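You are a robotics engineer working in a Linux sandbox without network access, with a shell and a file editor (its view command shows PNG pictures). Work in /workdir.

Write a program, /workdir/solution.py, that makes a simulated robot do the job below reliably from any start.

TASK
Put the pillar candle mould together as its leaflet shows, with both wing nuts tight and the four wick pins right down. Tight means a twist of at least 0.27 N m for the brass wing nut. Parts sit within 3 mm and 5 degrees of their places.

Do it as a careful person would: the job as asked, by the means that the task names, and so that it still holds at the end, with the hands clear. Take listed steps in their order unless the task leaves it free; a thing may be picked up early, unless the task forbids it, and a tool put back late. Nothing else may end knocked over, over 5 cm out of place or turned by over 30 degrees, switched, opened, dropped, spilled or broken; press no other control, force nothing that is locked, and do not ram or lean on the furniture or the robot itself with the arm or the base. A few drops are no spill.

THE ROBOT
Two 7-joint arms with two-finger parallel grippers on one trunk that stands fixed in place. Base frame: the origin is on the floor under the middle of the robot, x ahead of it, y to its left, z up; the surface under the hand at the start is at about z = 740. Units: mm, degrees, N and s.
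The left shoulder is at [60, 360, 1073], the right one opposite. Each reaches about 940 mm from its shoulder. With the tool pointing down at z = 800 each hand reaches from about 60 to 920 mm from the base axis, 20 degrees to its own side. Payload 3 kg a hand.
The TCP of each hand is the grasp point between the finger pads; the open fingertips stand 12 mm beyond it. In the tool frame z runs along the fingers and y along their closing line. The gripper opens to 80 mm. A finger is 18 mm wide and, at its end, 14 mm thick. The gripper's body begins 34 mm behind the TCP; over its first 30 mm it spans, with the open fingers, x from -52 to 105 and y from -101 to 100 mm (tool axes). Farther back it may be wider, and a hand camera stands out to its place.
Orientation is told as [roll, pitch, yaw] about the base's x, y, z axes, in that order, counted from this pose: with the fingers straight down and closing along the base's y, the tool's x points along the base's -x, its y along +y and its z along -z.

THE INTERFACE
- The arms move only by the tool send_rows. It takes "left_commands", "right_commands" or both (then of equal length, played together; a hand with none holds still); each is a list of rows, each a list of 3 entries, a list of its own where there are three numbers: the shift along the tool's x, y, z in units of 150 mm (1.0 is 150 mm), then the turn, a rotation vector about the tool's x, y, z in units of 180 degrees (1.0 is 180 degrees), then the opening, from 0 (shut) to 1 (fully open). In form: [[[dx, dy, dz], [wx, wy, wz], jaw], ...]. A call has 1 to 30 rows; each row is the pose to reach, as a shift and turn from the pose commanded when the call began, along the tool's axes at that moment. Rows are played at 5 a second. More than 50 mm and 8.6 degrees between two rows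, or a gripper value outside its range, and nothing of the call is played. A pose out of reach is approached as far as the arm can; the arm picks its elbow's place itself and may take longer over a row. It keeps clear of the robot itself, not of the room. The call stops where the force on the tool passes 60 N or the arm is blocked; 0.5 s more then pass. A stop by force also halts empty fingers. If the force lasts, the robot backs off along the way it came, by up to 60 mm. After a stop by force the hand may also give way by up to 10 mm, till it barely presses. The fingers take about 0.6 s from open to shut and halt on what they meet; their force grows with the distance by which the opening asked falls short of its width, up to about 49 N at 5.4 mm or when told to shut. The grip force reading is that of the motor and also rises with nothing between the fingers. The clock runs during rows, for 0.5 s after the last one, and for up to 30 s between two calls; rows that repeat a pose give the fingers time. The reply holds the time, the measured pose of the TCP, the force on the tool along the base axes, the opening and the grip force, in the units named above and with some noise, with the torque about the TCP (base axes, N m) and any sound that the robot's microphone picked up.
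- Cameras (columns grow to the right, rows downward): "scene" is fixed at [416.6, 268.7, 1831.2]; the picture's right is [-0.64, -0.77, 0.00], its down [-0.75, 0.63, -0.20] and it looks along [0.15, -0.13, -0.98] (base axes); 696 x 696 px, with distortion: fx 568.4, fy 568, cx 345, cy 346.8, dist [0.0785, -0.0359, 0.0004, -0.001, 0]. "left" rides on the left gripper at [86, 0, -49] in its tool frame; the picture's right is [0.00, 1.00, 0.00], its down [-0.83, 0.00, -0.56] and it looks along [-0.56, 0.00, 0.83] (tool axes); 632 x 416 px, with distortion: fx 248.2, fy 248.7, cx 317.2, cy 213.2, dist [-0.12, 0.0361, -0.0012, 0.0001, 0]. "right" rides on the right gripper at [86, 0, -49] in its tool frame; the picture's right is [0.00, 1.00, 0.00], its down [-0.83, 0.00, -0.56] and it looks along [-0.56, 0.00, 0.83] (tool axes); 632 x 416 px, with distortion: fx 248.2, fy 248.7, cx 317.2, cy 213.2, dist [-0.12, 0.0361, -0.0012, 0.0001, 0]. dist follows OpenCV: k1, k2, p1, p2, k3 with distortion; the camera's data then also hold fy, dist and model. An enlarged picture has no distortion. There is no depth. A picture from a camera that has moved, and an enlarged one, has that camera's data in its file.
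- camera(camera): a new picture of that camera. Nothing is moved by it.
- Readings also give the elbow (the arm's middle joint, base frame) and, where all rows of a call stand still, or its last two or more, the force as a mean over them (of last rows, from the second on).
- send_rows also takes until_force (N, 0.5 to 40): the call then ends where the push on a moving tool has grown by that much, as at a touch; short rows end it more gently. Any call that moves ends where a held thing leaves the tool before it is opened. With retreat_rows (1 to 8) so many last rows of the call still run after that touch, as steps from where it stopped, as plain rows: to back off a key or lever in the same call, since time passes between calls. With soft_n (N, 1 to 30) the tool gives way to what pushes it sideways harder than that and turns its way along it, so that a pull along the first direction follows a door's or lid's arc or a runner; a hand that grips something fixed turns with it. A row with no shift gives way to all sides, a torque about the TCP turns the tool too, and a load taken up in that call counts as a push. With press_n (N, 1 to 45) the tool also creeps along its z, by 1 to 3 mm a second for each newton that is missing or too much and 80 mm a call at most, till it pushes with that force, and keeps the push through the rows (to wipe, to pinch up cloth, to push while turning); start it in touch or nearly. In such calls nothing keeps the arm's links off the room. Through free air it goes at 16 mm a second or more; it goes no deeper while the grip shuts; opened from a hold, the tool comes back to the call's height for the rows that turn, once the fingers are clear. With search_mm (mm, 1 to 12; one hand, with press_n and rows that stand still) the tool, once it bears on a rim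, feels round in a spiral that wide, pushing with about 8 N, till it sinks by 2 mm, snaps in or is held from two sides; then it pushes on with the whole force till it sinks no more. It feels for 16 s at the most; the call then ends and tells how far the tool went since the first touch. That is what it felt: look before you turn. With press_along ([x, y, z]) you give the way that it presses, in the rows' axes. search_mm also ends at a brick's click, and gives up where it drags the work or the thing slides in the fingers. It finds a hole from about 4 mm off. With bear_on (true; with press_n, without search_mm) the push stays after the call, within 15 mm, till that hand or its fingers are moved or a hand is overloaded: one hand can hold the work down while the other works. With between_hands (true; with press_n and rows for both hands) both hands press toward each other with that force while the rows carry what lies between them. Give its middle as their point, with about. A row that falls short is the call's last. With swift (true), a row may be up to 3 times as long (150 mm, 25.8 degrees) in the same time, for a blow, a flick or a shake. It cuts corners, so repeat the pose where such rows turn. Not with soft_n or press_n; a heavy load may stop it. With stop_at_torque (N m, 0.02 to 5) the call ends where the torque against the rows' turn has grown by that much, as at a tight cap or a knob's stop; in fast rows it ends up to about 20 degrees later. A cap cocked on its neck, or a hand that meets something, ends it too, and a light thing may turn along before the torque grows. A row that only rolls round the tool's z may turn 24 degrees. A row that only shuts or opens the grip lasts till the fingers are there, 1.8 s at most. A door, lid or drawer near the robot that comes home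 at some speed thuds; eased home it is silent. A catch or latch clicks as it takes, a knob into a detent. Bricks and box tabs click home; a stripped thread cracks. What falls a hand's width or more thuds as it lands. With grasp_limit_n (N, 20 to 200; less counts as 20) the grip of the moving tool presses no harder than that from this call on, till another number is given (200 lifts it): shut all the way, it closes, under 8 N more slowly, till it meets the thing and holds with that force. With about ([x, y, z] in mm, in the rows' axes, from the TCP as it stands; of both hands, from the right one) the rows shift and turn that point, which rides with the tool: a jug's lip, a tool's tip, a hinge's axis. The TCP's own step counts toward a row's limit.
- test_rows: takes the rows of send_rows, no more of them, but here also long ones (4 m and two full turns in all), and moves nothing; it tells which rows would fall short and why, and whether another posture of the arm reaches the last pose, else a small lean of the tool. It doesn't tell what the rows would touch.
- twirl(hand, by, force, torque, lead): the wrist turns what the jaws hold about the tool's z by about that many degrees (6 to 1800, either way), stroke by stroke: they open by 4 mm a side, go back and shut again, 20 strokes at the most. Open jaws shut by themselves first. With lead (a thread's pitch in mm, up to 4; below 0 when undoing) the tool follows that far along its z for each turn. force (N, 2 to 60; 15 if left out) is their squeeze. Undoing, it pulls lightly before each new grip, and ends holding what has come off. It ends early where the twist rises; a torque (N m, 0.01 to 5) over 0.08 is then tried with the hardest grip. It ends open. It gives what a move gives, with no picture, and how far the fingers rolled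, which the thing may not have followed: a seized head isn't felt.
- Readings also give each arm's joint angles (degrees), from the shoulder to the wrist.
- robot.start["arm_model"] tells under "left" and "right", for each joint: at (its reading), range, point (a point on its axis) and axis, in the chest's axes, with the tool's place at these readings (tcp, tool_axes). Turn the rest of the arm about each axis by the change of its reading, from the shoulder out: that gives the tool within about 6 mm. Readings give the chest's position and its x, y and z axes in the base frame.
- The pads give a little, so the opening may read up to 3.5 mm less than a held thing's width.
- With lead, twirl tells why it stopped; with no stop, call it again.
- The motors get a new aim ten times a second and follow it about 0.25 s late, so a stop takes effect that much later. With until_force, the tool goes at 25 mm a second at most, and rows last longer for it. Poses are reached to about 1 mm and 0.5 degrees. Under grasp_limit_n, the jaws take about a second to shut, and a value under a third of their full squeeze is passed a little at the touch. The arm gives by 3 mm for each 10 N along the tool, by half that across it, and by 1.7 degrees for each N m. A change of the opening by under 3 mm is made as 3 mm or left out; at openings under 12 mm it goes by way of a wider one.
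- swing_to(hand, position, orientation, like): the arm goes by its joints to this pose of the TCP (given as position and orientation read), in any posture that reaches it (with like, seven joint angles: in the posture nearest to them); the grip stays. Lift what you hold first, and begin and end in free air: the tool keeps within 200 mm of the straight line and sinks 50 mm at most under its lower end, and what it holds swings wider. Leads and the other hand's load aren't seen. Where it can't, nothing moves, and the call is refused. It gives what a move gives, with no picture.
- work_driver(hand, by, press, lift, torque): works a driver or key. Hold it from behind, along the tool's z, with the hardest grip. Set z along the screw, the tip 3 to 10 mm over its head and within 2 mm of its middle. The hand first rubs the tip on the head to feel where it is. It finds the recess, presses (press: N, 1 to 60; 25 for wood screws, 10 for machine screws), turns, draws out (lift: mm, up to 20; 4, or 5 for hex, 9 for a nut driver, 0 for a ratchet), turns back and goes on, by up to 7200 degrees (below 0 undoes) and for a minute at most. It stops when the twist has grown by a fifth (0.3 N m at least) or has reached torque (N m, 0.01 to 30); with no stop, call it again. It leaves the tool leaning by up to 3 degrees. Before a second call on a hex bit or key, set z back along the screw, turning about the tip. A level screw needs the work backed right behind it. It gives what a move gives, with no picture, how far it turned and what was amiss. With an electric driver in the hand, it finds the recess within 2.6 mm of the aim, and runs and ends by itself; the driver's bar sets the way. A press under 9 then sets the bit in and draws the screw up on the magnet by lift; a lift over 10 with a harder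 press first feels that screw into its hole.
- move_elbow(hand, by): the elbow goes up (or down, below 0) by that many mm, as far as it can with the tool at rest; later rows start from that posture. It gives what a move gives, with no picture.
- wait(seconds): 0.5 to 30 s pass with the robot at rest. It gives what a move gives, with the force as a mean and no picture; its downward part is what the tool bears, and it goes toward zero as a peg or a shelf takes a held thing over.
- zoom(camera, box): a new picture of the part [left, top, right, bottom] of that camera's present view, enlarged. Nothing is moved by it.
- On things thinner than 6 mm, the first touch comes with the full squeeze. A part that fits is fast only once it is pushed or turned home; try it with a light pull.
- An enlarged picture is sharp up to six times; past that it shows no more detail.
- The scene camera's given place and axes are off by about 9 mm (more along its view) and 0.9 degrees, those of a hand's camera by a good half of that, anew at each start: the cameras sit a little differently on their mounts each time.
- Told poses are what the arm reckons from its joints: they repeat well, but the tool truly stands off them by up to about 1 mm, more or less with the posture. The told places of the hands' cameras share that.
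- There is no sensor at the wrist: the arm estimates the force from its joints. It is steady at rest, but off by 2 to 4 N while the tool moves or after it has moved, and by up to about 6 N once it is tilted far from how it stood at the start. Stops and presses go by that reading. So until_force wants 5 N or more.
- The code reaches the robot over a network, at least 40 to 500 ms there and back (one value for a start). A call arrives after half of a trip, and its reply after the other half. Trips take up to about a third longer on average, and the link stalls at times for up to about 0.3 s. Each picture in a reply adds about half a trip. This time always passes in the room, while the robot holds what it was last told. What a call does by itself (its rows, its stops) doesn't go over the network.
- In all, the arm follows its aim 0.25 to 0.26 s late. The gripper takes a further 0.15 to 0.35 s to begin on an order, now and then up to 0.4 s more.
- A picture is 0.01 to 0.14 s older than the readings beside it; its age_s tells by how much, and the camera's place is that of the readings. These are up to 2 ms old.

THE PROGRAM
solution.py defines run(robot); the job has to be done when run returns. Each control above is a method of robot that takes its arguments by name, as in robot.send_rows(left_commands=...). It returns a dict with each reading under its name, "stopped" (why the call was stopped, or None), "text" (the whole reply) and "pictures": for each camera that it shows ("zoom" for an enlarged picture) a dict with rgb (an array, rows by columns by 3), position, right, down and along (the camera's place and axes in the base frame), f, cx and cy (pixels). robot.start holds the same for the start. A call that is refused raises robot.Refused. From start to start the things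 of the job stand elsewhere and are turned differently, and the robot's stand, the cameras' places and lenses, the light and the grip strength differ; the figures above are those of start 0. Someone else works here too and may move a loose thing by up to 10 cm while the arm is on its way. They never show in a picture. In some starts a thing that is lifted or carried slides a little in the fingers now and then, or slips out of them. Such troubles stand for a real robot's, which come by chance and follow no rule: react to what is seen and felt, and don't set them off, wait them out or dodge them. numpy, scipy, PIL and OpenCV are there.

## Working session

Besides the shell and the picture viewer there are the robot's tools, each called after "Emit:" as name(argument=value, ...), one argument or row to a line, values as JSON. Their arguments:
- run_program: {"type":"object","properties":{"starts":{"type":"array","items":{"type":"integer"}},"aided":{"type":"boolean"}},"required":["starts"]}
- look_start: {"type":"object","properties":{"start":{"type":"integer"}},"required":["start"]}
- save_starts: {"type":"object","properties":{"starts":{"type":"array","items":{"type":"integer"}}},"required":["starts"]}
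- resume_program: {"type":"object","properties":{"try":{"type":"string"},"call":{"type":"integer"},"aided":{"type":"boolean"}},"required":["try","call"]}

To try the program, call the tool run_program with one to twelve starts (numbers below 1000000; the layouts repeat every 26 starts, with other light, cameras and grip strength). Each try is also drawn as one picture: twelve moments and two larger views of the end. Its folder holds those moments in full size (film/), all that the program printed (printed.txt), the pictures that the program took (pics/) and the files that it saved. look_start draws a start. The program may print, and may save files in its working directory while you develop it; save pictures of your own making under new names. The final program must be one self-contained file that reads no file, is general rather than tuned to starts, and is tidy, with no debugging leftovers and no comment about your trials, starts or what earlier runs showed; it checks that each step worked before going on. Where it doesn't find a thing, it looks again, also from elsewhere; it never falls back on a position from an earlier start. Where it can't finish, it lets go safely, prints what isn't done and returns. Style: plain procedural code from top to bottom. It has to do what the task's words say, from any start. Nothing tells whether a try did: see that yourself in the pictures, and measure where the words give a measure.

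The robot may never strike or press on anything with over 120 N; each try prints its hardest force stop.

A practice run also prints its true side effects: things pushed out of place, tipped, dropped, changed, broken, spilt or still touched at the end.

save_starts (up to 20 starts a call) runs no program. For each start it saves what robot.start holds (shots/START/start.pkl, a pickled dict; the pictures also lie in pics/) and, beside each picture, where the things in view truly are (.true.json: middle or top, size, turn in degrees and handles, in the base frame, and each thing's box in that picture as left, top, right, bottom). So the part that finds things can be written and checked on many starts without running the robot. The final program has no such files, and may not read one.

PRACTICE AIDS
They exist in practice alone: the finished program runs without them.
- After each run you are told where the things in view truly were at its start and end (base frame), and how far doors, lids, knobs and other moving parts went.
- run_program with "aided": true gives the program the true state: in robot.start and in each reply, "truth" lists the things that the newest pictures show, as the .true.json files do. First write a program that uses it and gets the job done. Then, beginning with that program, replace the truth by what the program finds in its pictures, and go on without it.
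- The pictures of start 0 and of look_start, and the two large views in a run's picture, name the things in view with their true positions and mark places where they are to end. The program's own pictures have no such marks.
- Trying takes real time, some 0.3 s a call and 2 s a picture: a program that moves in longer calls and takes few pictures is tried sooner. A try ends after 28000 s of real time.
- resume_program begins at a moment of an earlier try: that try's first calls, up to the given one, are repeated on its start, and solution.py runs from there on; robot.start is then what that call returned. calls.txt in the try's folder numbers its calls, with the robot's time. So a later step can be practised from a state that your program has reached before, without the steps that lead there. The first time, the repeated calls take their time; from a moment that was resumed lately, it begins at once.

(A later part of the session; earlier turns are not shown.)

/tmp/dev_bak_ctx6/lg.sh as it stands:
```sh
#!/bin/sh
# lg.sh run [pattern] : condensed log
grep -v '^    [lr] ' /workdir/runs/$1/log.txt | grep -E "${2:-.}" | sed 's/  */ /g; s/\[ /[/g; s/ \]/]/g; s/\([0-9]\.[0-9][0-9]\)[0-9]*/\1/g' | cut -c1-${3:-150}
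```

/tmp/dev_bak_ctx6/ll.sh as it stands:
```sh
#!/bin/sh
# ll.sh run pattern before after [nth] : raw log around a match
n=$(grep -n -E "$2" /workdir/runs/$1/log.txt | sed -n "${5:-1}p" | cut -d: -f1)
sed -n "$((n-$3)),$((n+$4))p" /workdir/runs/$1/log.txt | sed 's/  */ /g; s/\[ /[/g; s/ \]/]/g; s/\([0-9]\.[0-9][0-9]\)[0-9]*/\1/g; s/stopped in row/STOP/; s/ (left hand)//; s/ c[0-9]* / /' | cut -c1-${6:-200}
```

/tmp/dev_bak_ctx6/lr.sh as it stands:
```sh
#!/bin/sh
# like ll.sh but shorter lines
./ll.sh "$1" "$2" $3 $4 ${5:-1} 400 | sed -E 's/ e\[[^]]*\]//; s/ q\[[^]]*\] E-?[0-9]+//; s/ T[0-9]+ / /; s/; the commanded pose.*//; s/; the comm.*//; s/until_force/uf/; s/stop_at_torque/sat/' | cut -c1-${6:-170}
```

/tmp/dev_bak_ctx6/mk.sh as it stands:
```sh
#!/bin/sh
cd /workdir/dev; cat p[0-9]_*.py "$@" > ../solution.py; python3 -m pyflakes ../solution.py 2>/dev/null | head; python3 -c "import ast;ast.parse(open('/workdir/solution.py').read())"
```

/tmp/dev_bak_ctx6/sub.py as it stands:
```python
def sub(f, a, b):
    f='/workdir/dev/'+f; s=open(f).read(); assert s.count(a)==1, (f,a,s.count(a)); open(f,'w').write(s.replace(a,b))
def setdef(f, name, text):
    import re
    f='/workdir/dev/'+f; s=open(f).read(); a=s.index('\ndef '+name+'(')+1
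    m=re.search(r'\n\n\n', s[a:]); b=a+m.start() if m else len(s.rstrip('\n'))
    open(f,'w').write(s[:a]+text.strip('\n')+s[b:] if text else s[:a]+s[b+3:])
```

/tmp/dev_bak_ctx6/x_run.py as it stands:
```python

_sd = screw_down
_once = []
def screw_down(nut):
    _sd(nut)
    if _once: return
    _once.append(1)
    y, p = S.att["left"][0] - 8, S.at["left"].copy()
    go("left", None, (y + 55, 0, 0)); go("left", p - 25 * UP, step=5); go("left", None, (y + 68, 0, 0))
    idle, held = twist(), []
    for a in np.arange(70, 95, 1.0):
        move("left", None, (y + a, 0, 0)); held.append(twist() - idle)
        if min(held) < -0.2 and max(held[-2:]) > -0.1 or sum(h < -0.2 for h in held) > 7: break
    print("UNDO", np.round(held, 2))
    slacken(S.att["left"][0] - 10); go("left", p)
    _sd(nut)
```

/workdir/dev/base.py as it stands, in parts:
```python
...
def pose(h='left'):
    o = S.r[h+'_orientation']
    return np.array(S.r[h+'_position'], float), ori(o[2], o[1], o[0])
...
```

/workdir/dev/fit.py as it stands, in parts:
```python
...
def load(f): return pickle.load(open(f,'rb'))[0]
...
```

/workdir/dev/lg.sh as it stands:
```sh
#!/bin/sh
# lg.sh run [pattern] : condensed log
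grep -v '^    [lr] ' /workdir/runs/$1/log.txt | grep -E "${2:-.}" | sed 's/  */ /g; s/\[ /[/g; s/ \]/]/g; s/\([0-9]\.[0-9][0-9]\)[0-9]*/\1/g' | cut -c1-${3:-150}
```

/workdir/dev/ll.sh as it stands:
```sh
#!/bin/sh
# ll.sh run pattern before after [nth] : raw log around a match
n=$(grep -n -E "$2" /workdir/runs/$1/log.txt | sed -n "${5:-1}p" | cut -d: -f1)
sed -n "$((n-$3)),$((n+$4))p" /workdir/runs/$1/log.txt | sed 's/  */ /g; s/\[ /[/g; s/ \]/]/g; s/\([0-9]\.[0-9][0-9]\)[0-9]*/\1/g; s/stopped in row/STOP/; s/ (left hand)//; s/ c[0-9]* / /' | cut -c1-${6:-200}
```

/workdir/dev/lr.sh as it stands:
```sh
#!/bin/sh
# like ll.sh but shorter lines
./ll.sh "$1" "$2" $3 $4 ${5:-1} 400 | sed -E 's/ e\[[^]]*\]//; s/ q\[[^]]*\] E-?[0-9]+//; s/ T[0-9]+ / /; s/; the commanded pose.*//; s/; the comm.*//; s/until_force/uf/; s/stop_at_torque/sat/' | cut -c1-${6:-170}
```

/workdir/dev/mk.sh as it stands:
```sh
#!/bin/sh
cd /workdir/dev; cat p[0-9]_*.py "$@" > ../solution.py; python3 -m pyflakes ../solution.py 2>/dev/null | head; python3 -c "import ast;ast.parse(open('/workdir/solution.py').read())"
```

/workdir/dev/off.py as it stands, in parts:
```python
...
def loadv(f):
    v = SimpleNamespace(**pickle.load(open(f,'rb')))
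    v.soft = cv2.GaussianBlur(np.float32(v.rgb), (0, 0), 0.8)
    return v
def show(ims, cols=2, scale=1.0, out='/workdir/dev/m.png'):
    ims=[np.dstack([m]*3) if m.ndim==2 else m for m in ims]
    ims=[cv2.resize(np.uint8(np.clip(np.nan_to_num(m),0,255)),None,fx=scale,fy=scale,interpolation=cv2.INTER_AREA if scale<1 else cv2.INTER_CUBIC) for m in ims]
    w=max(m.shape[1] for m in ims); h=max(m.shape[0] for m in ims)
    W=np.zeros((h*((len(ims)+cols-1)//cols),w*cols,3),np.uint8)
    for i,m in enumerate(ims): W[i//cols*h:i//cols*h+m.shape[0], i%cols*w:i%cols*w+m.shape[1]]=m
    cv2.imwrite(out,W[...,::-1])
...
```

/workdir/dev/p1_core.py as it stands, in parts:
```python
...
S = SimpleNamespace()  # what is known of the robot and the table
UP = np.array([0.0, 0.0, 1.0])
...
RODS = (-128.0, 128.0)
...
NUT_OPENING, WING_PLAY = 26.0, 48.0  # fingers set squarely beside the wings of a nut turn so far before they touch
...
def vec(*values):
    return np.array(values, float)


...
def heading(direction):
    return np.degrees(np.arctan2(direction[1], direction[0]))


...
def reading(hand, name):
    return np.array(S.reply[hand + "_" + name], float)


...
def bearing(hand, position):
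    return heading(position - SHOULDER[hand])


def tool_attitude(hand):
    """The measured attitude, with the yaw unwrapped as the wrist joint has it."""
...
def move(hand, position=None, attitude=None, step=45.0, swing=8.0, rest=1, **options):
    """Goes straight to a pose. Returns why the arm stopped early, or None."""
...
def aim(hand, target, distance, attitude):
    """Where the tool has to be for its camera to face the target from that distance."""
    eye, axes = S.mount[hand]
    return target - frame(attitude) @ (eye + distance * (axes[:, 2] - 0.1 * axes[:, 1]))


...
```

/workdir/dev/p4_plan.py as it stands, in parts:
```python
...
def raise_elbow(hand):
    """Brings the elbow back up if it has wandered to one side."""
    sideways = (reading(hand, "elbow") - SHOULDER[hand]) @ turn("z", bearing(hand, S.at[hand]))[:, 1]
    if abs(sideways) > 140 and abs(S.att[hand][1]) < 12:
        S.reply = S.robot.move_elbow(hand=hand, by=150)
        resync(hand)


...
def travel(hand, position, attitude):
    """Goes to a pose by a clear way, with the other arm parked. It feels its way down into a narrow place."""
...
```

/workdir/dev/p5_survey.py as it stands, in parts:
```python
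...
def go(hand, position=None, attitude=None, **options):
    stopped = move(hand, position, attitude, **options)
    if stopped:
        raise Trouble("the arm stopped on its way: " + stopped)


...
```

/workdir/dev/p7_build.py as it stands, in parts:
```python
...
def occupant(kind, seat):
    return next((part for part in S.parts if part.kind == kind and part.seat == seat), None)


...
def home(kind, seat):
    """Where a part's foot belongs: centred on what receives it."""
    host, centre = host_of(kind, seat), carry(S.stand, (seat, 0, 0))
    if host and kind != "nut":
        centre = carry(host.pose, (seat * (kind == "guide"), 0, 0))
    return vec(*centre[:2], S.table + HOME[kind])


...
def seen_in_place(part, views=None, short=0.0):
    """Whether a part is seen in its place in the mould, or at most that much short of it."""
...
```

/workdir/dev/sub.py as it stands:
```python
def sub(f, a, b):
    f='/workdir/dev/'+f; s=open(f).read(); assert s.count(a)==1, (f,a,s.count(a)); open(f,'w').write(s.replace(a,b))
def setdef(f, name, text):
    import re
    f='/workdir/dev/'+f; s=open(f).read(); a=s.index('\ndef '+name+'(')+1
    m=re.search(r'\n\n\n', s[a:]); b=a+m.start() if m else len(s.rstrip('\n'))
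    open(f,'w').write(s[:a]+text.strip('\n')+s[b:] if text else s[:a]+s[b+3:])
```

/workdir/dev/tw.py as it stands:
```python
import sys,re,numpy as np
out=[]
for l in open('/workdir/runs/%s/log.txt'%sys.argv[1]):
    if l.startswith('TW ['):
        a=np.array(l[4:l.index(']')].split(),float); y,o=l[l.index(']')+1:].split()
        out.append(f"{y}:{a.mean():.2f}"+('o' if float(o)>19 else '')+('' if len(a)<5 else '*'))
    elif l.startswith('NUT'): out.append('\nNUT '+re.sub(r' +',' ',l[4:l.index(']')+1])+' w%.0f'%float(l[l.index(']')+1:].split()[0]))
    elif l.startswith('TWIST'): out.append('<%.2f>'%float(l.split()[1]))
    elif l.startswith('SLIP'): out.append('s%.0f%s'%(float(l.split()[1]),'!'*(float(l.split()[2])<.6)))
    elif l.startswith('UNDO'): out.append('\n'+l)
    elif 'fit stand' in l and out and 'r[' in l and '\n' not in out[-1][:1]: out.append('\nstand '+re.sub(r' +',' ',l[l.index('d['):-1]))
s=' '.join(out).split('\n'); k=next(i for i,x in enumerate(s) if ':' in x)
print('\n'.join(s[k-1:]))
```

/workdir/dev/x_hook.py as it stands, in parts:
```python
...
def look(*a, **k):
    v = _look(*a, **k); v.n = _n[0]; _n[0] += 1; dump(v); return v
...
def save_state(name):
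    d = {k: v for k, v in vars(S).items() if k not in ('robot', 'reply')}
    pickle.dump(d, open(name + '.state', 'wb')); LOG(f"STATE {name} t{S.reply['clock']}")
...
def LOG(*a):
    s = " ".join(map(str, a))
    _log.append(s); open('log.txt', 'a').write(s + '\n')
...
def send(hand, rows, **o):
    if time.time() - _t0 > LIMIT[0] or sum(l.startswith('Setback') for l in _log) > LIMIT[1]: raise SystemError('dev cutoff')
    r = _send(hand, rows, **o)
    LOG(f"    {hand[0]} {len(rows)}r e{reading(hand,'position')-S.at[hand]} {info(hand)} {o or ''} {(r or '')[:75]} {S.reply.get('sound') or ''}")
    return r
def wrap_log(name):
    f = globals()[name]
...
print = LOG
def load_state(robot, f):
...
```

```bash
cd /workdir/runs; grep -l -i -E "thud|crack|click" */log.txt */calls.txt */printed.txt 2>/dev/null | head; ls 042_start7 | grep -v pkl; tail -3 042_start7/calls.txt | cut -c1-200; grep -h -i -o -E ".{0,30}(thud|crack|click).{0,40}" 04[012]*/log.txt | sort | uniq -c | sort -rn | head -5; cd ../dev; python3 - <<'E'
import pickle
s=pickle.load(open('/workdir/shots/1/start.pkl','rb')); print(list(s))
E
./lr.sh 042_start2 "TWIST" 22 0 1 170
```

```text
calls.txt
end.state
film
film.png
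guide.state
log.txt
nut.state
pics
pin.state
plate.state
plug.state
printed.txt
snug.state
solution.py
tube.state
1018 1443.2 s send_rows
1019 1444.2 s send_rows
1020 1445.2 s send_rows
['stopped', 'text', 'clock', 'left_position', 'left_orientation', 'left_contact_force', 'left_torque', 'left_opening', 'left_gripper_force', 'left_joint angles', 'left_elbow', 'right_position', 'right_orientation', 'right_contact_force', 'right_torque', 'right_opening', 'right_gripper_force', 'right_joint angles', 'right_elbow', 'chest position', 'chest axes', 'pictures', 'arm_model']
 l 5r p[640.5 54.4 851.4] a[-6.2 0. 0.1] F[-3.1 -1.5 -1.3] Tz0.3 o24.6 g0.8 t835.0 {'sat': 0.9} 
TW [0.26 0.26 0.25] -6.2 24.6
SLIP 0 1
 l 3r p[640.6 54.5 851.3] a[-14.2 0.2 0.] F[-2.9 -0.8 -1.6] Tz0.14 o24.6 g0.9 t840.7 {'sat': 0.9} 
TW [0.08 0.08 0.05] -14.3 24.6
 l 5r p[640.6 54.7 851.3] a[-30. -0. 0.2] F[0.8 0.3 -3.4] Tz0.14 o24.6 g1.0 t846.0 {'sat': 0.9} 
TW [0.11 0.1 0.06] -30.0 24.8
SLIP 0 1
 l 3r p[640.6 54.8 851.4] a[-37.9 -0.1 -0.1] F[-0.6 0.9 -1.7] Tz0.05 o25.0 g2.0 t851.6 {'sat': 0.9} 
TW [0. -0.05 -0.06] -38.2 25.0
 l 5r p[640.6 54.9 851.4] a[-53.9 -0. -0.2] F[-2.2 2.2 -1.5] Tz0.11 o25.0 g2.3 t857.0 {'sat': 0.9} 
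TW [0.07 0.04 0.03] -54.0 25.0
 l 5r p[640.6 54.8 851.2] a[-70. 0.2 -0.2] F[-1.7 3.2 -4.] Tz0.08 o25.0 g2.4 t862.4 {'sat': 0.9} 
TW [0.02 -0.01 -0.02] -70.1 25.0
 l 5r p[640.8 54.9 851.2] a[-86. -0.1 0.] F[-0.8 2.2 -3.] Tz0.12 o25.0 g2.7 t867.8 {'sat': 0.9} 
TW [0.06 0.03 -0.01] -86.1 25.1
 l 5r p[641.2 55. 851.1] a[-101.7 0. 0.] F[-2.5 2. -1.6] Tz0.25 o25.1 g2.7 t873.1 {'sat': 0.9} 
TW [0.22 0.21 0.2] -101.6 25.1
SLIP 6 1
TW [0.2 0.19 0.21 0.2 0.18 0.18 0.2 0.19 0.18 0.18] -101.7 25.3
 l 3r p[641.3 54.6 851.6] a[-101.7 -0.1 -0.2] F[1.4 0.8 1.1] Tz-0.21 o34.2 g0.1 t891.8 
TW [-0.2 -0.21] -101.7 34.2
TWIST 0.39 -101.99 True
```

```bash
cd /workdir/dev; grep -h -E "UNDO" ../runs/0[34]*/log.txt | cut -c1-200 | head; grep -l UNDO ../runs/0[34]*/solution.py | head -2; python3 tw.py 040_start8 | cut -c1-520 | head -8;  python3 tw.py 040_start12 | cut -c1-620 | head -8
```

```text
UNDO [ 0.    0.09  0.06 -0.05 -0.05  0.08 -0.02  0.1   0.09  0.1   0.03  0.05  0.14  0.18  0.12  0.15  0.11  0.08  0.01 -0.02 -0.05 -0.07  0.   -0.04 -0.03]
UNDO [ 0.07  0.14  0.09  0.12  0.08 -0.03  0.04  0.04  0.03  0.02  0.01  0.08  0.04 -0.06  0.01 -0.03  0.03 -0.01 -0.01 -0.02 -0.02 -0.01  0.02  0.04  0.03]
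UNDO [ 0.02 -0.12 -0.03 -0.14 -0.11 -0.16 -0.2  -0.08 -0.03 -0.19 -0.1  -0.07 -0.1  -0.18 -0.16 -0.01 -0.07 -0.27]
../runs/038_start12/solution.py
../runs/038_start14/solution.py
NUT [-0.35 0.27 0.86] w40 
NUT [-0.41 0.54 1.08] w40 39.4:-0.19o* 27.3:-0.00* 26.3:-0.03* 25.3:-0.00* 23.8:0.11* 23.8:0.10o* <0.00> 3.7:-0.07 -16.0:-0.07 -36.2:-0.22 -54.3:0.03* -55.5:0.01* -55.5:0.00o* <0.01> -75.6:0.12 -95.7:-0.12 -111.5:0.04* -113.0:-0.04* -113.0:-0.11o* <0.07> -116.2:0.03* -117.7:0.02* -118.6:-0.05* -118.8:-0.14o* <0.10> -121.8:-0.12* -122.7:0.04* -124.0:0.07* -125.6:0.02* -125.6:-0.10o* <0.12> -132.3:0.08* -133.6:0.08* -134.9:0.07* -136.2:-0.11* -136.7:-0.23o* <0.11> -138.0:0.04* -139.4:0.09* -140.5:0.08* -142.3:0.04* -
stand d[ 0.12 -0.14 -0.02] r[-0. 0. -0.13] 
NUT [-0.27 0.37 0.32] w47 46.6:-0.07o* 26.6:-0.09 20.4:0.22* 19.1:0.15* 18.1:0.09* 16.3:0.06* 16.3:-0.12o* <0.18> 
stand d[ 0.04 -1.25 -0. ] r[ 0. -0. -0.03] 
NUT [0.02 1.88 0.48] w42 42.1:-0.19o* 40.1:-0.07* 38.8:-0.16* 38.8:-0.12o* <-0.03> 18.7:0.15* 17.4:0.19* 16.4:0.29* 14.8:0.21* 14.3:-0.02o* <0.23> 
stand d[ 0.12 1.07 -0.02] r[ 0. -0. 0.12] 
NUT [-0.28 0.52 0.49] w39 38.9:-0.03o* 19.2:-0.12 12.3:0.18* 11.0:0.25* 9.8:0.14* 8.6:0.14* 8.1:0.04o* <0.10> 7.6:0.29* 6.4:0.28* 5.2:0.23* 3.5:0.20* 3.0:-0.04o* <0.24> 
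NUT [-0.92 -0.06 1.08] w-126 
NUT [-1.13 -0.03 0.73] w-126 53.9:-0.02o* 34.3:0.07 14.1:0.01 -5.8:0.00 -26.0:0.01 -45.8:0.01 -65.8:-0.01 -85.7:0.04 -105.6:-0.01 -125.7:0.03 -145.8:-0.10 -166.0:-0.05 
NUT [-1.46 -0.32 0.86] w15 14.9:-0.07o* -4.7:0.06 -25.0:0.10 -45.0:0.01 -64.8:-0.05 -85.1:-0.01 -105.1:0.10 -105.8:0.12* -106.9:0.12* -107.9:0.03* -107.9:-0.01o* <0.05> -120.6:0.01* -122.0:0.15* -123.3:0.10* -123.3:-0.02o* <0.12> -125.1:-0.01* -126.4:-0.04* -126.4:-0.14o* <0.10> -130.6:-0.03* -131.5:-0.01* -132.8:-0.14* -132.8:-0.24o* <0.10> -134.3:0.08* -135.7:0.07* -136.7:0.07* -138.4:0.14* -138.4:0.00o* <0.14> -139.5:0.13* -140.3:0.14* -141.6:0.03* -142.1:-0.09o* <0.11> -146.5:0.15* -147.7:0.19* -148.9:0.10* -150.4:0.13* -150.8:-0.02o* <0.15> -166.1:0.30 -167.4:0.28* -168.0:0.19* -169.2:0.28* -170.7:0.25* -171
stand d[-0.83 -0.19 -0.03] r[-0. 0. -0.36] 
NUT [-0.43 -0.25 -0.47] w36 36.0:0.01o* 16.1:-0.16 13.3:0.07* 12.0:0.12* 11.5:0.00o* <0.11> 10.5:0.05* 9.3:0.12* 8.2:0.12* 7.7:-0.04o* <0.16> 7.1:0.20* 5.9:0.07* 4.6:0.10* 3.0:0.16* 2.5:-0.09o* <0.25> 
stand d[ 0. 0.1 -0.03] r[-0. 0. -0.09] 
NUT [-0.25 -0. -0.23] w30 30.4:-0.02o* 10.4:-0.18 7.0:0.06* 5.7:0.17* 4.5:0.32* 2.8:0.32* 2.3:0.06o* <0.26> 
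stand d[-0.67 0.03 -0.02] r[-0. -0. 0.03] 
```

```bash
cd /workdir/dev; grep -E " 74[4-8]\.[0-9] s" ../runs/042_start7/calls.txt; cp x_run.py x_drop.py; python3 - <<'E'
from sub import *
sub('x_hook.py','''{S.reply.get('sound') or ''}")
    return r
''','''{extra()}")
    return r
def extra():
    return {k: v for k, v in S.reply.items() if not k.startswith(('left_', 'right_', 'chest')) and k not in ('stopped', 'text', 'clock', 'pictures')} or ''.join(re.findall(r'.{0,40}(?:sound|hear|thud|click|crack|micro).{0,60}', S.reply['text']))
import re
_pause = pause
def pause(seconds=0.5):
    _pause(seconds)
    if extra(): LOG('    l pause', extra())
''')
E
cat > x_p.py <<'E'

def curve(name, step, n, stop):
    out = []
    for i in range(n):
        move('left', None, (S.att['left'][0] + step, 0, 0), swing=1.0, rest=0)
        t0 = reading('left', 'torque')[2]; pause()
        t = reading('left', 'torque')[2]
        out.append(f"{tool_attitude('left')[0]:.1f}:{t0:.2f}/{t:.2f}" + (f"(o{reading('left','opening')} g{reading('left','gripper_force'):.0f})" if reading('left','gripper_force') > 8 else ''))
        if stop(t): break
    LOG('CURVE', name, ' '.join(out))
def engage(nut):
    place = home('nut', nut.seat); end = bearing('left', place) - 150
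    nut.hand, S.jaw['left'] = 'left', NUT_OPENING
    travel('left', vec(*place[:2], nut.pose[0][2] + 40), (end, 0, 0))
    LOG('SEEN', seen_in_place(nut, None, 8.5), nut.pose[0] - place, heading(nut.pose[1][:, 0]))
    touch = end + 90 + (heading(nut.pose[1][:, 0]) - WING_PLAY - end - 90) % 180
    go('left', None, (touch + 24, 0, 0), swing=23); raise_elbow('left')
    go('left', place + 18 * UP, step=5, until_force=10); go('left', None, (touch + 6, 0, 0))
def run(robot):
    load_state(robot, '042_start7/snug'); LOG(S.reply['text'][:900])
    engage(occupant('nut', RODS[1]))
    curve('B in', -3, 60, lambda t: t > 0.22)
    curve('B in fine', -0.7, 40, lambda t: t > 0.5)
    go('left', None, (S.att['left'][0] + 4, 0, 0)) if not move('left', None, (S.att['left'][0] + 4, 0, 0)) else 0
    go('left', None, (S.att['left'][0] + 78, 0, 0))
    curve('B out', 1, 45, lambda t: t < -1.2)
    save_state('end')
E
./mk.sh x_hook.py x_p.py
```

```text
497 744.1 s send_rows
498 745.1 s send_rows
499 746.1 s send_rows
500 746.2 s zoom
501 746.4 s zoom
502 747.5 s send_rows
503 748.7 s send_rows
```

Emit:
resume_program(
  try="042_start7",
  call=499,
)

```text
start 7: the program ran to its end; ended at 948 s after 172 calls; force stops 0; side effects: none; picture: runs/043_start7/film.png
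truly, at the start (base frame, mm): mould stand middle [649.0, 128.0, 802.0], turned -93.0 degrees; red tip plug middle [767.0, 327.0, 756.0], turned -128.0 degrees; mould tube middle [915.0, 372.0, 780.0], turned -44.0 degrees; blue pin guide middle [544.0, -55.0, 752.0], turned 178.0 degrees; wick pin middle [665.0, -153.0, 809.0], turned -127.0 degrees; red tip plug middle [519.0, 121.0, 756.0], turned -80.0 degrees; mould tube middle [659.0, 455.0, 780.0], turned 138.0 degrees; blue pin guide middle [592.0, -165.0, 752.0], turned -16.0 degrees; wick pin middle [698.0, -178.0, 809.0], turned -127.0 degrees; red tip plug middle [575.0, 304.0, 756.0], turned 176.0 degrees; mould tube middle [482.0, 403.0, 780.0], turned -89.0 degrees; blue pin guide middle [422.0, -39.0, 752.0], turned -160.0 degrees; wick pin middle [735.0, -203.0, 809.0], turned -127.0 degrees; red tip plug middle [553.0, 475.0, 756.0], turned 2.0 degrees; mould tube middle [822.0, 410.0, 780.0], turned 108.0 degrees; blue pin guide middle [497.0, -137.0, 752.0], turned -143.0 degrees
truly, at the end (base frame, mm): mould stand middle [649.0, 128.0, 802.0], turned -93.0 degrees; red tip plug middle [652.0, 209.0, 768.0], turned 161.0 degrees; mould tube middle [643.0, 48.0, 805.0], turned -67.0 degrees; blue pin guide middle [544.0, -55.0, 752.0], turned 178.0 degrees; wick pin middle [665.0, -153.0, 809.0], turned -127.0 degrees; red tip plug middle [649.0, 155.0, 768.0], turned -79.0 degrees; mould tube middle [647.0, 100.0, 805.0], turned 140.0 degrees; blue pin guide middle [592.0, -165.0, 752.0], turned -16.0 degrees; wick pin middle [698.0, -178.0, 809.0], turned -127.0 degrees; red tip plug middle [647.0, 101.0, 768.0], turned 179.0 degrees; mould tube middle [652.0, 209.0, 805.0], turned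 -125.0 degrees; blue pin guide middle [422.0, -39.0, 752.0], turned -160.0 degrees; wick pin middle [735.0, -203.0, 809.0], turned -127.0 degrees; red tip plug middle [644.0, 48.0, 768.0], turned 58.0 degrees; mould tube middle [649.0, 155.0, 805.0], turned 110.0 degrees; blue pin guide middle [497.0, -137.0, 752.0], turned -143.0 degrees
```

```bash
cd /workdir/dev; ./lg.sh 043_start7 . 1800 | grep -v "fit nut"; grep -c pause ../runs/043_start7/log.txt
```

```text
clock: 746.1
left_position: [640.8, 1.8, 890.0]
left_orientation: [-0.2, 0.0, -173.7]
left_contact_force: [-1.0, -0.2, -0.4]
left_torque: [-0.02, -0.15, -0.05]
left_opening: 26.5
left_gripper_force: 0.0
left_joint angles: [-7.6, 47.9, 49.0, 93.1, -41.1, 58.7, -119.1]
left_elbow: [337.0, 334.1, 1245.0]
right_position: [380.7, -520.0, 1100.8]
right_orientation: [-0.1, 0.1, -0.1]
right_contact_force: [0.6, 1.2, 1.4]
right_torque: [-0.12, 0.02, -0.04]
right_opening: 80.1
right_gripper_force: 0.1
right_joint angles: [-39.1, -36.1, 11.1, 147.7, 6.9, 68.1, -32.6]
right_elbow: [-23.9, -270.8, 1375.9]
left joints allow a turn about the tool's z of: [100.0, -290.0]
chest position: [0.2, -0.0, 1073.0]
chest axes: [[1.0, 0.0, 0.0], [0.0, 1.0, 0.0], [0.0, 0.0, 1.0]]
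SEEN True [-0.21 -0.05 1.06] -134.90
CURVE B in 0.4:0.03/0.02 -2.9:-0.04/-0.06 -5.8:-0.05/-0.04 -8.9:-0.05/-0.06 -12.0:-0.05/-0.05 -14.9:0.01/0.01 -17.6:0.12/0.08 -20.5:0.02/-0.01 -23.5:0.06/0.03 -26.7:0.01/-0.02 -29.5:0.03/0.02 -32.6:0.13/-0.01 -35.7:-0.04/-0.03 -38.2:0.16/0.13 -41.6:-0.05/-0.05 -44.5:0.04/-0.10 -47.5:-0.11/-0.11 -50.4:-0.13/-0.13 -53.6:-0.06/-0.05 -56.5:-0.07/-0.07 -59.2:0.02/-0.04 -62.4:0.11/0.02 -65.6:-0.04/-0.04 -68.7:-0.07/-0.07 -71.4:0.00/0.00 -74.1:0.06/0.03 -77.1:0.10/0.06 -80.1:0.14/0.09 -83.0:0.07/0.05 -86.0:0.22/0.17 -89.4:0.13/0.08 -92.2:0.20/0.15 -95.3:0.16/0.10 -98.4:0.18/0.13 -100.3:0.82/0.73
CURVE B in fine -100.8:0.93/0.83(o25.2 g9)
CURVE B out -15.5:-0.08/-0.07 -14.6:-0.25/-0.24 -13.4:-0.21/-0.22 -12.5:-0.21/-0.21 -11.3:-0.06/-0.06 -10.4:-0.04/-0.03 -9.6:-0.04/-0.05 -8.3:-0.02/-0.02 -7.4:-0.02/-0.02 -6.1:-0.09/-0.07 -5.3:-0.03/-0.02 -4.4:-0.04/-0.05 -3.6:-0.03/-0.02 -2.4:-0.06/-0.07 -1.7:-0.26/-0.24 -0.8:-0.32/-0.30 0.3:-0.28/-0.23 1.1:-0.28/-0.24 2.4:-0.19/-0.14 3.1:-0.19/-0.23 4.4:-0.23/-0.20 5.2:-0.25/-0.22 6.5:-0.27/-0.23 7.2:-0.24/-0.19 8.4:-0.24/-0.18 9.3:-0.24/-0.18 10.5:-0.27/-0.22 11.2:-0.26/-0.22 12.5:-0.28/-0.25 13.3:-0.20/-0.18 14.5:0.01/0.00 15.5:-0.03/-0.03 16.8:-0.01/0.01 17.4:-0.09/-0.02 18.5:-0.07/-0.08 19.7:-0.06/-0.07 20.7:-0.13/-0.13 21.5:-0.03/-0.03 22.4:-0.03/-0.02 23.7:-0.04/-0.03 24.5:-0.04/-0.07 25.4:0.00/0.00 26.6:0.00/-0.01 27.6:-0.07/-0.07 28.6:-0.08/-0.09
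STATE end t948.1
0
```

```bash
cd /workdir/dev; python3 - <<'E'
from sub import *
setdef('x_p.py','run','''
def off():
    move('left', None, (S.att['left'][0] + 4, 0, 0)); move('left', None, (S.att['left'][0] + 4, 0, 0))
def up():
    go('left', S.at['left'] + 30 * UP)
def run(robot):
    load_state(robot, '042_start7/snug')
    engage(occupant('nut', RODS[1]))
    go('left', None, (-70, 0, 0))
    curve('B in', -2.5, 60, lambda t: t > 0.4)
    off(); up()
    engage(occupant('nut', RODS[0]))
    curve('A in', -0.8, 30, lambda t: t > 1.3)
    off()
    go('left', None, (S.att['left'][0] + 80, 0, 0))
    curve('A out', 1.5, 36, lambda t: t < -1.2)
    save_state('end')
''')
E
./mk.sh x_hook.py x_p.py
```

```text
(no output)
```

Emit:
resume_program(
  try="042_start7",
  call=499,
)

```text
start 7: the program ran to its end; ended at 947 s after 179 calls; force stops 0; side effects: none; picture: runs/044_start7/film.png
truly, at the start (base frame, mm): mould stand middle [649.0, 128.0, 802.0], turned -93.0 degrees; red tip plug middle [767.0, 327.0, 756.0], turned -128.0 degrees; mould tube middle [915.0, 372.0, 780.0], turned -44.0 degrees; blue pin guide middle [544.0, -55.0, 752.0], turned 178.0 degrees; wick pin middle [665.0, -153.0, 809.0], turned -127.0 degrees; red tip plug middle [519.0, 121.0, 756.0], turned -80.0 degrees; mould tube middle [659.0, 455.0, 780.0], turned 138.0 degrees; blue pin guide middle [592.0, -165.0, 752.0], turned -16.0 degrees; wick pin middle [698.0, -178.0, 809.0], turned -127.0 degrees; red tip plug middle [575.0, 304.0, 756.0], turned 176.0 degrees; mould tube middle [482.0, 403.0, 780.0], turned -89.0 degrees; blue pin guide middle [422.0, -39.0, 752.0], turned -160.0 degrees; wick pin middle [735.0, -203.0, 809.0], turned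 -127.0 degrees; red tip plug middle [553.0, 475.0, 756.0], turned 2.0 degrees; mould tube middle [822.0, 410.0, 780.0], turned 108.0 degrees; blue pin guide middle [497.0, -137.0, 752.0], turned -143.0 degrees
truly, at the end (base frame, mm): mould stand middle [649.0, 128.0, 802.0], turned -93.0 degrees; red tip plug middle [652.0, 209.0, 768.0], turned 161.0 degrees; mould tube middle [643.0, 48.0, 805.0], turned -67.0 degrees; blue pin guide middle [544.0, -55.0, 752.0], turned 178.0 degrees; wick pin middle [665.0, -153.0, 809.0], turned -127.0 degrees; red tip plug middle [649.0, 155.0, 768.0], turned -79.0 degrees; mould tube middle [647.0, 100.0, 805.0], turned 140.0 degrees; blue pin guide middle [592.0, -165.0, 752.0], turned -16.0 degrees; wick pin middle [698.0, -178.0, 809.0], turned -127.0 degrees; red tip plug middle [647.0, 101.0, 768.0], turned 179.0 degrees; mould tube middle [652.0, 209.0, 805.0], turned -125.0 degrees; blue pin guide middle [422.0, -39.0, 752.0], turned -160.0 degrees; wick pin middle [735.0, -203.0, 809.0], turned -127.0 degrees; red tip plug middle [644.0, 48.0, 768.0], turned 58.0 degrees; mould tube middle [649.0, 155.0, 805.0], turned 110.0 degrees; blue pin guide middle [497.0, -137.0, 752.0], turned -143.0 degrees
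```

```bash
cd /workdir/dev; ./lg.sh 044_start7 . 1800 | grep -v "fit nut"; grep -c pause ../runs/044_start7/log.txt
```

```text
SEEN True [-0.12 -0.11 1.12] -135.08
CURVE B in -72.1:0.15/0.12 -74.7:0.21/0.19 -77.1:0.20/0.14 -79.6:0.24/0.18 -82.1:0.22/0.15 -84.6:0.29/0.23 -87.1:0.31/0.26 -89.5:0.28/0.25 -92.0:0.33/0.29 -94.4:0.17/0.11 -97.1:0.20/0.15 -99.4:0.28/0.26 -100.8:0.91/0.80
SEEN True [-0.49 -0.34 0.79] -112.57
CURVE A in 24.8:-0.10/-0.09 24.0:-0.06/-0.05 23.1:-0.09/-0.09 22.1:-0.08/-0.08 21.6:-0.09/-0.09 20.8:-0.05/-0.04 19.8:-0.05/-0.05 19.3:-0.11/-0.10 18.4:-0.08/-0.08 17.6:0.10/0.11 17.1:0.26/0.25 16.7:0.45/0.39 16.1:0.58/0.50 15.4:0.69/0.54 14.5:0.75/0.58 13.9:0.70/0.54(o24.7 g9) 13.1:0.79/0.66(o24.7 g8) 12.4:0.85/0.66(o24.7 g9) 11.6:0.89/0.69(o24.7 g9) 10.8:0.90/0.69(o25.0 g9) 10.1:0.88/0.73(o25.0 g9) 9.4:0.92/0.75(o25.0 g10) 8.5:1.00/0.78(o25.0 g9) 7.8:0.89/0.74(o25.0 g9) 7.0:0.74/0.61(o25.2 g11) 6.1:0.85/0.62(o25.2 g11) 5.3:0.72/0.64(o25.2 g10) 4.5:0.86/0.65(o25.2 g11) 3.8:0.72/0.62(o25.2 g10) 3.0:0.87/0.68(o25.2 g11)
CURVE A out 90.8:-0.08/-0.10 92.3:-0.11/-0.11 93.8:-0.09/-0.09 95.2:-0.02/-0.03 96.8:-0.07/-0.06 98.4:-0.07/-0.11 99.9:-0.06/-0.06 101.4:-0.11/-0.11 101.4:-1.11/-1.04(o23.9 g33) 103.0:-1.13/-0.95(o23.4 g31) 105.9:-0.17/-0.17 107.4:0.01/0.02 108.8:-0.03/-0.03 110.1:-0.29/-0.25 110.6:-0.01/-0.01 112.0:-0.09/-0.07 113.8:-0.08/-0.10 115.2:-0.11/-0.11 116.4:-0.14/-0.15 118.0:-0.74/-0.08 119.6:-0.12/-0.13 121.1:-0.01/0.00 122.4:-0.14/-0.14 124.2:-0.41/-0.03 125.5:-0.11/-0.11 127.1:-0.10/-0.11 128.5:-0.06/-0.06 129.8:0.00/0.01 131.3:-0.17/-0.10 132.6:-0.38/-0.01 134.0:0.05/0.06 135.3:-0.04/-0.04 137.2:-0.01/-0.02 138.5:0.02/0.02 139.9:-0.05/-0.06 141.5:-0.35/0.02
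STATE end t946.7
0
```

```bash
cd /workdir/dev; python3 - <<'E'
from sub import *
setdef('x_p.py','run','''
def run(robot):
    load_state(robot, '042_start7/snug')
    A = occupant('nut', RODS[0]); B = occupant('nut', RODS[1])
    def side(nut):
        S.jaw['left'] = 80; t = home('nut', nut.seat)
        travel('left', aim('left', t, 200, (0, 0, 0)) * (1, 1, 0) + vec(-75, 0, t[2] - 40), (0, 0, 0))
        look('left', t, 25)
    side(A); side(B)
    engage(A)
    curve('A in', -2, 60, lambda t: t > 1.15)
    off()
    go('left', None, (S.att['left'][0] + 80, 0, 0))
    curve('A out', 2, 22, lambda t: t < -1.2)
    save_state('end')
''')
E
./mk.sh x_hook.py x_p.py; ./lr.sh 042_start7 "^NUT" 0 7 11 150
```

```text
NUT [-0.32 -0.23 1.05] -112.10 1.22
 l 10r p[655.7 257.2 889.9] a[43.9 0.2 0.2] F[1. 0.4 -1.7] Tz-0.02 o26.0 g0.0 t605.1 
 l 6r p[655.9 256.8 866.7] a[43.7 0.2 0.2] F[-0.3 1.5 0.] Tz0.04 o26.0 g0.0 t606.9 {'uf': 10} 
 l 10r p[655.9 257. 867.2] a[-160.1 0.2 0.1] F[-1. 0.2 -1.9] Tz-0.05 o26.0 g0.0 t609.5 {'sat': 0.45} 
 l 2r p[656.4 256.9 866.7] a[-151.8 0.1 0.] F[-0.4 -0.3 -1.9] Tz-0.09 o26.0 g0.0 t610.5 
 l 2r p[655.1 256.5 889.7] a[-151.9 0.1 0.1] F[-1.3 -0.3 -2.2] Tz-0.12 o26.0 g0.2 t611.5 
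 fit nut v83 q0.93 n56 d[-0.59 -0.17 -0.2] r[0.15 0.07 -0.77]
NUT [-0.59 -0.17 0.4] -112.71 0.51
```

Emit:
resume_program(
  try="042_start7",
  call=499,
)

```text
start 7: the program ran to its end; ended at 911 s after 129 calls; force stops 0; side effects: none; picture: runs/045_start7/film.png
truly, at the start (base frame, mm): mould stand middle [649.0, 128.0, 802.0], turned -93.0 degrees; red tip plug middle [767.0, 327.0, 756.0], turned -128.0 degrees; mould tube middle [915.0, 372.0, 780.0], turned -44.0 degrees; blue pin guide middle [544.0, -55.0, 752.0], turned 178.0 degrees; wick pin middle [665.0, -153.0, 809.0], turned -127.0 degrees; red tip plug middle [519.0, 121.0, 756.0], turned -80.0 degrees; mould tube middle [659.0, 455.0, 780.0], turned 138.0 degrees; blue pin guide middle [592.0, -165.0, 752.0], turned -16.0 degrees; wick pin middle [698.0, -178.0, 809.0], turned -127.0 degrees; red tip plug middle [575.0, 304.0, 756.0], turned 176.0 degrees; mould tube middle [482.0, 403.0, 780.0], turned -89.0 degrees; blue pin guide middle [422.0, -39.0, 752.0], turned -160.0 degrees; wick pin middle [735.0, -203.0, 809.0], turned -127.0 degrees; red tip plug middle [553.0, 475.0, 756.0], turned 2.0 degrees; mould tube middle [822.0, 410.0, 780.0], turned 108.0 degrees; blue pin guide middle [497.0, -137.0, 752.0], turned -143.0 degrees
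truly, at the end (base frame, mm): mould stand middle [648.0, 128.0, 802.0], turned -93.0 degrees; red tip plug middle [652.0, 209.0, 768.0], turned 161.0 degrees; mould tube middle [643.0, 48.0, 805.0], turned -67.0 degrees; blue pin guide middle [544.0, -55.0, 752.0], turned 178.0 degrees; wick pin middle [665.0, -153.0, 809.0], turned -127.0 degrees; red tip plug middle [649.0, 155.0, 768.0], turned -78.0 degrees; mould tube middle [647.0, 100.0, 805.0], turned 140.0 degrees; blue pin guide middle [592.0, -165.0, 752.0], turned -16.0 degrees; wick pin middle [698.0, -178.0, 809.0], turned -127.0 degrees; red tip plug middle [647.0, 101.0, 768.0], turned 179.0 degrees; mould tube middle [652.0, 209.0, 805.0], turned -125.0 degrees; blue pin guide middle [422.0, -39.0, 752.0], turned -160.0 degrees; wick pin middle [735.0, -203.0, 809.0], turned -127.0 degrees; red tip plug middle [644.0, 48.0, 768.0], turned 58.0 degrees; mould tube middle [649.0, 154.0, 805.0], turned 110.0 degrees; blue pin guide middle [497.0, -137.0, 752.0], turned -143.0 degrees
```

```bash
cd /workdir/dev; ./lg.sh 045_start7 . 1800 | grep -v "fit nut"; grep -c pause ../runs/045_start7/log.txt; python3 - <<'E'
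exec(open('/workdir/dev/off.py').read())
show([loadv(f'/workdir/runs/045_start7/v00{i}.pkl').rgb for i in (0,1)],2,0.9)
E
```

```text
SEEN True [-0.42 -0.07 0.63] -112.57
CURVE A in 23.4:-0.04/-0.05 21.4:-0.12/-0.12 19.6:-0.07/-0.07 18.1:0.29/0.29 16.6:0.71/0.58 14.6:0.73/0.62(o26.8 g18) 12.7:0.72/0.69(o26.5 g17) 10.9:0.71/-0.09 8.9:-0.03/-0.04 7.5:0.14/0.13 6.1:0.59/0.51 4.3:0.71/0.59(o26.5 g18) 2.4:0.77/0.74(o26.5 g18) 0.7:-0.12/-0.10 -1.1:-0.06/-0.06 -2.3:0.17/0.19(o25.2 g12) -3.8:0.79/0.68(o25.2 g12) -5.3:1.10/0.85(o25.2 g11) -7.1:1.12/0.96(o25.5 g12) -8.9:1.33/0.97(o25.5 g13) -11.0:1.33/0.96(o25.7 g14) -13.5:1.40/0.77(o26.0 g16) -15.7:0.92/0.68(o26.3 g16) -17.4:-0.17/0.97(o23.7 g33) -19.0:1.30/1.12(o23.4 g34) -20.8:1.48/1.15(o23.4 g33) -22.9:1.54/1.01(o23.4 g33) -25.3:1.18/0.91(o23.1 g31) -27.1:1.26/1.03(o23.1 g32) -29.2:1.25/0.94(o23.1 g31) -33.0:-0.04/-0.04 -32.8:0.36/0.99(o24.7 g38) -34.7:1.67/1.33(o24.7 g37)
CURVE A out 52.9:-0.04/-0.03 54.8:-0.08/-0.10 56.9:-0.02/-0.02 58.9:-0.12/-0.12 61.0:-0.21/-0.20 62.6:-0.20/-0.19 63.8:-0.52/-0.62(o26.0 g16) 65.2:-1.56/-1.04(o23.4 g32) 68.3:-1.07/0.02 70.7:-0.20/-0.16 71.1:-0.59/-1.15(o24.4 g36) 73.4:-1.13/-0.99(o23.1 g30) 76.9:-1.02/-0.04 78.5:-0.19/-0.17 79.0:-0.47/-1.03(o24.7 g37) 81.2:-1.10/-0.97(o23.4 g32) 83.5:-0.99/-0.93(o22.9 g29) 86.6:-0.12/-0.12 87.2:-1.13/-1.05(o24.2 g35) 90.9:-0.88/-0.09 92.6:-0.33/-0.31 94.9:-0.13/-0.03
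STATE end t911.1
0
```

View /workdir/dev/m.png

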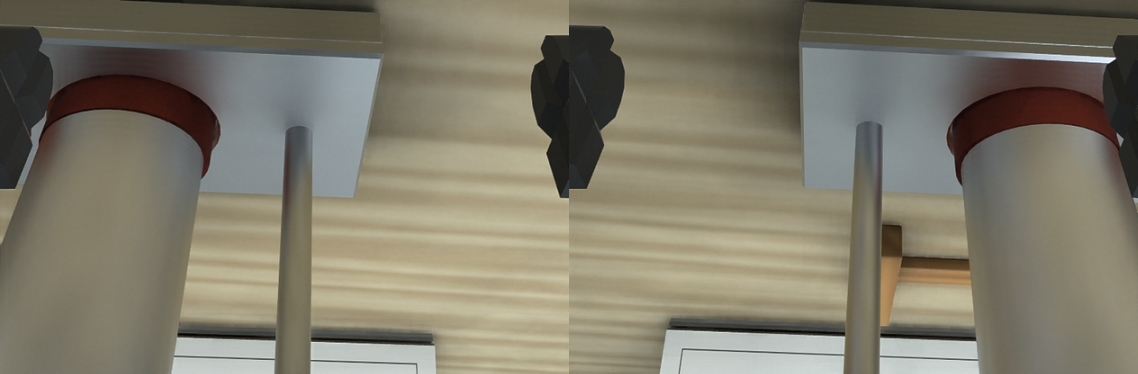

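```bash
cd /workdir/dev; ./lg.sh 042_start7 "fit plate|ARM|REST|PULL|PRESS|===" 110 | sed -n '/=== tube -81/,/=== guide -27/p' | tr '\n' ';' | cut -c1-2600; python3 - <<'E'
exec(open('/workdir/dev/off.py').read())
show([loadv(f'/workdir/runs/042_start7/v0{i}.pkl').rgb for i in (80,82,83,87,91,96)],3,0.62)
E
```

```text
=== tube -81.0 t300.7 T238;ARM [-0.32 1. -0.] 0.85;REST tube 0.58 [-1.4 0.5 0.1];PRESS -0.10 [-0.2 -0.3 0.2] None;=== tube -27.0 t334.2 T261;ARM [-0.49 0.94 -0.] 1.0;REST tube 0.77 [-0.9 1.5 0.7];PRESS -0.10 [0. 0. -1.8] None;=== tube 27.0 t363.2 T283;ARM [0. 0. 0.] 0.0;REST tube 0.49 [0.9 1.2 0.5];PRESS -0.20 [-1. -0.7 -0.2] None;=== tube 81.0 t393.8 T306;ARM [-0.87 0.62 -0.] 1.0;REST tube 1.10 [-0.9 -0.9 0.2];PRESS 0.29 [0.5 0.8 -0.2] None;=== plate 0.0 t446.4 T346; fit plate v67 q0.90 n243 d[1.39 1.87 0.25] r[0.02 0.01 0.43]; fit plate v68 q0.88 n189 d[2.07 -0.28 0.42] r[0.08 1.95 0.25];ARM [0.49 0.09 -0.] 0.98;REST plate 0.00 [-0.7 -0.9 5.7]; fit plate v69 q1.00 n248 d[1.32 0.06 0.47] r[0.16 0.4 0.03];=== nut -128.0 t470.0 T367; fit plate v71 q0.76 n49 d[-0.72 -0.49 -0.] r[-0. -0. 0.];ARM [-0.72 -0.49 -0.] 0.75;REST nut 0.30 [0.3 1. -2.8];PULL [0. 0. 0.1] [3.9 1.2 -4.9];=== nut 128.0 t611.5 T536; fit plate v86 q0.54 n114 d[-0.83 1.36 0.] r[-0. 0. 0.];ARM [-0.83 1.36 0.] 0.54;REST nut -0.14 [-0.1 1.5 -1.6];PULL [0. 0. 0.] [-0.2 -0.1 -6.6];=== guide -81.0 t1093.2 T1437; fit plate v123 q0.94 n96 d[-1.43 0.19 -0.] r[-0. 0. 0.];ARM [-1.43 0.19 -0.] 0.93;REST guide 1.00 [-0.3 2.1 -0.3];=== guide -27.0 t1113.9 T1454;
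```

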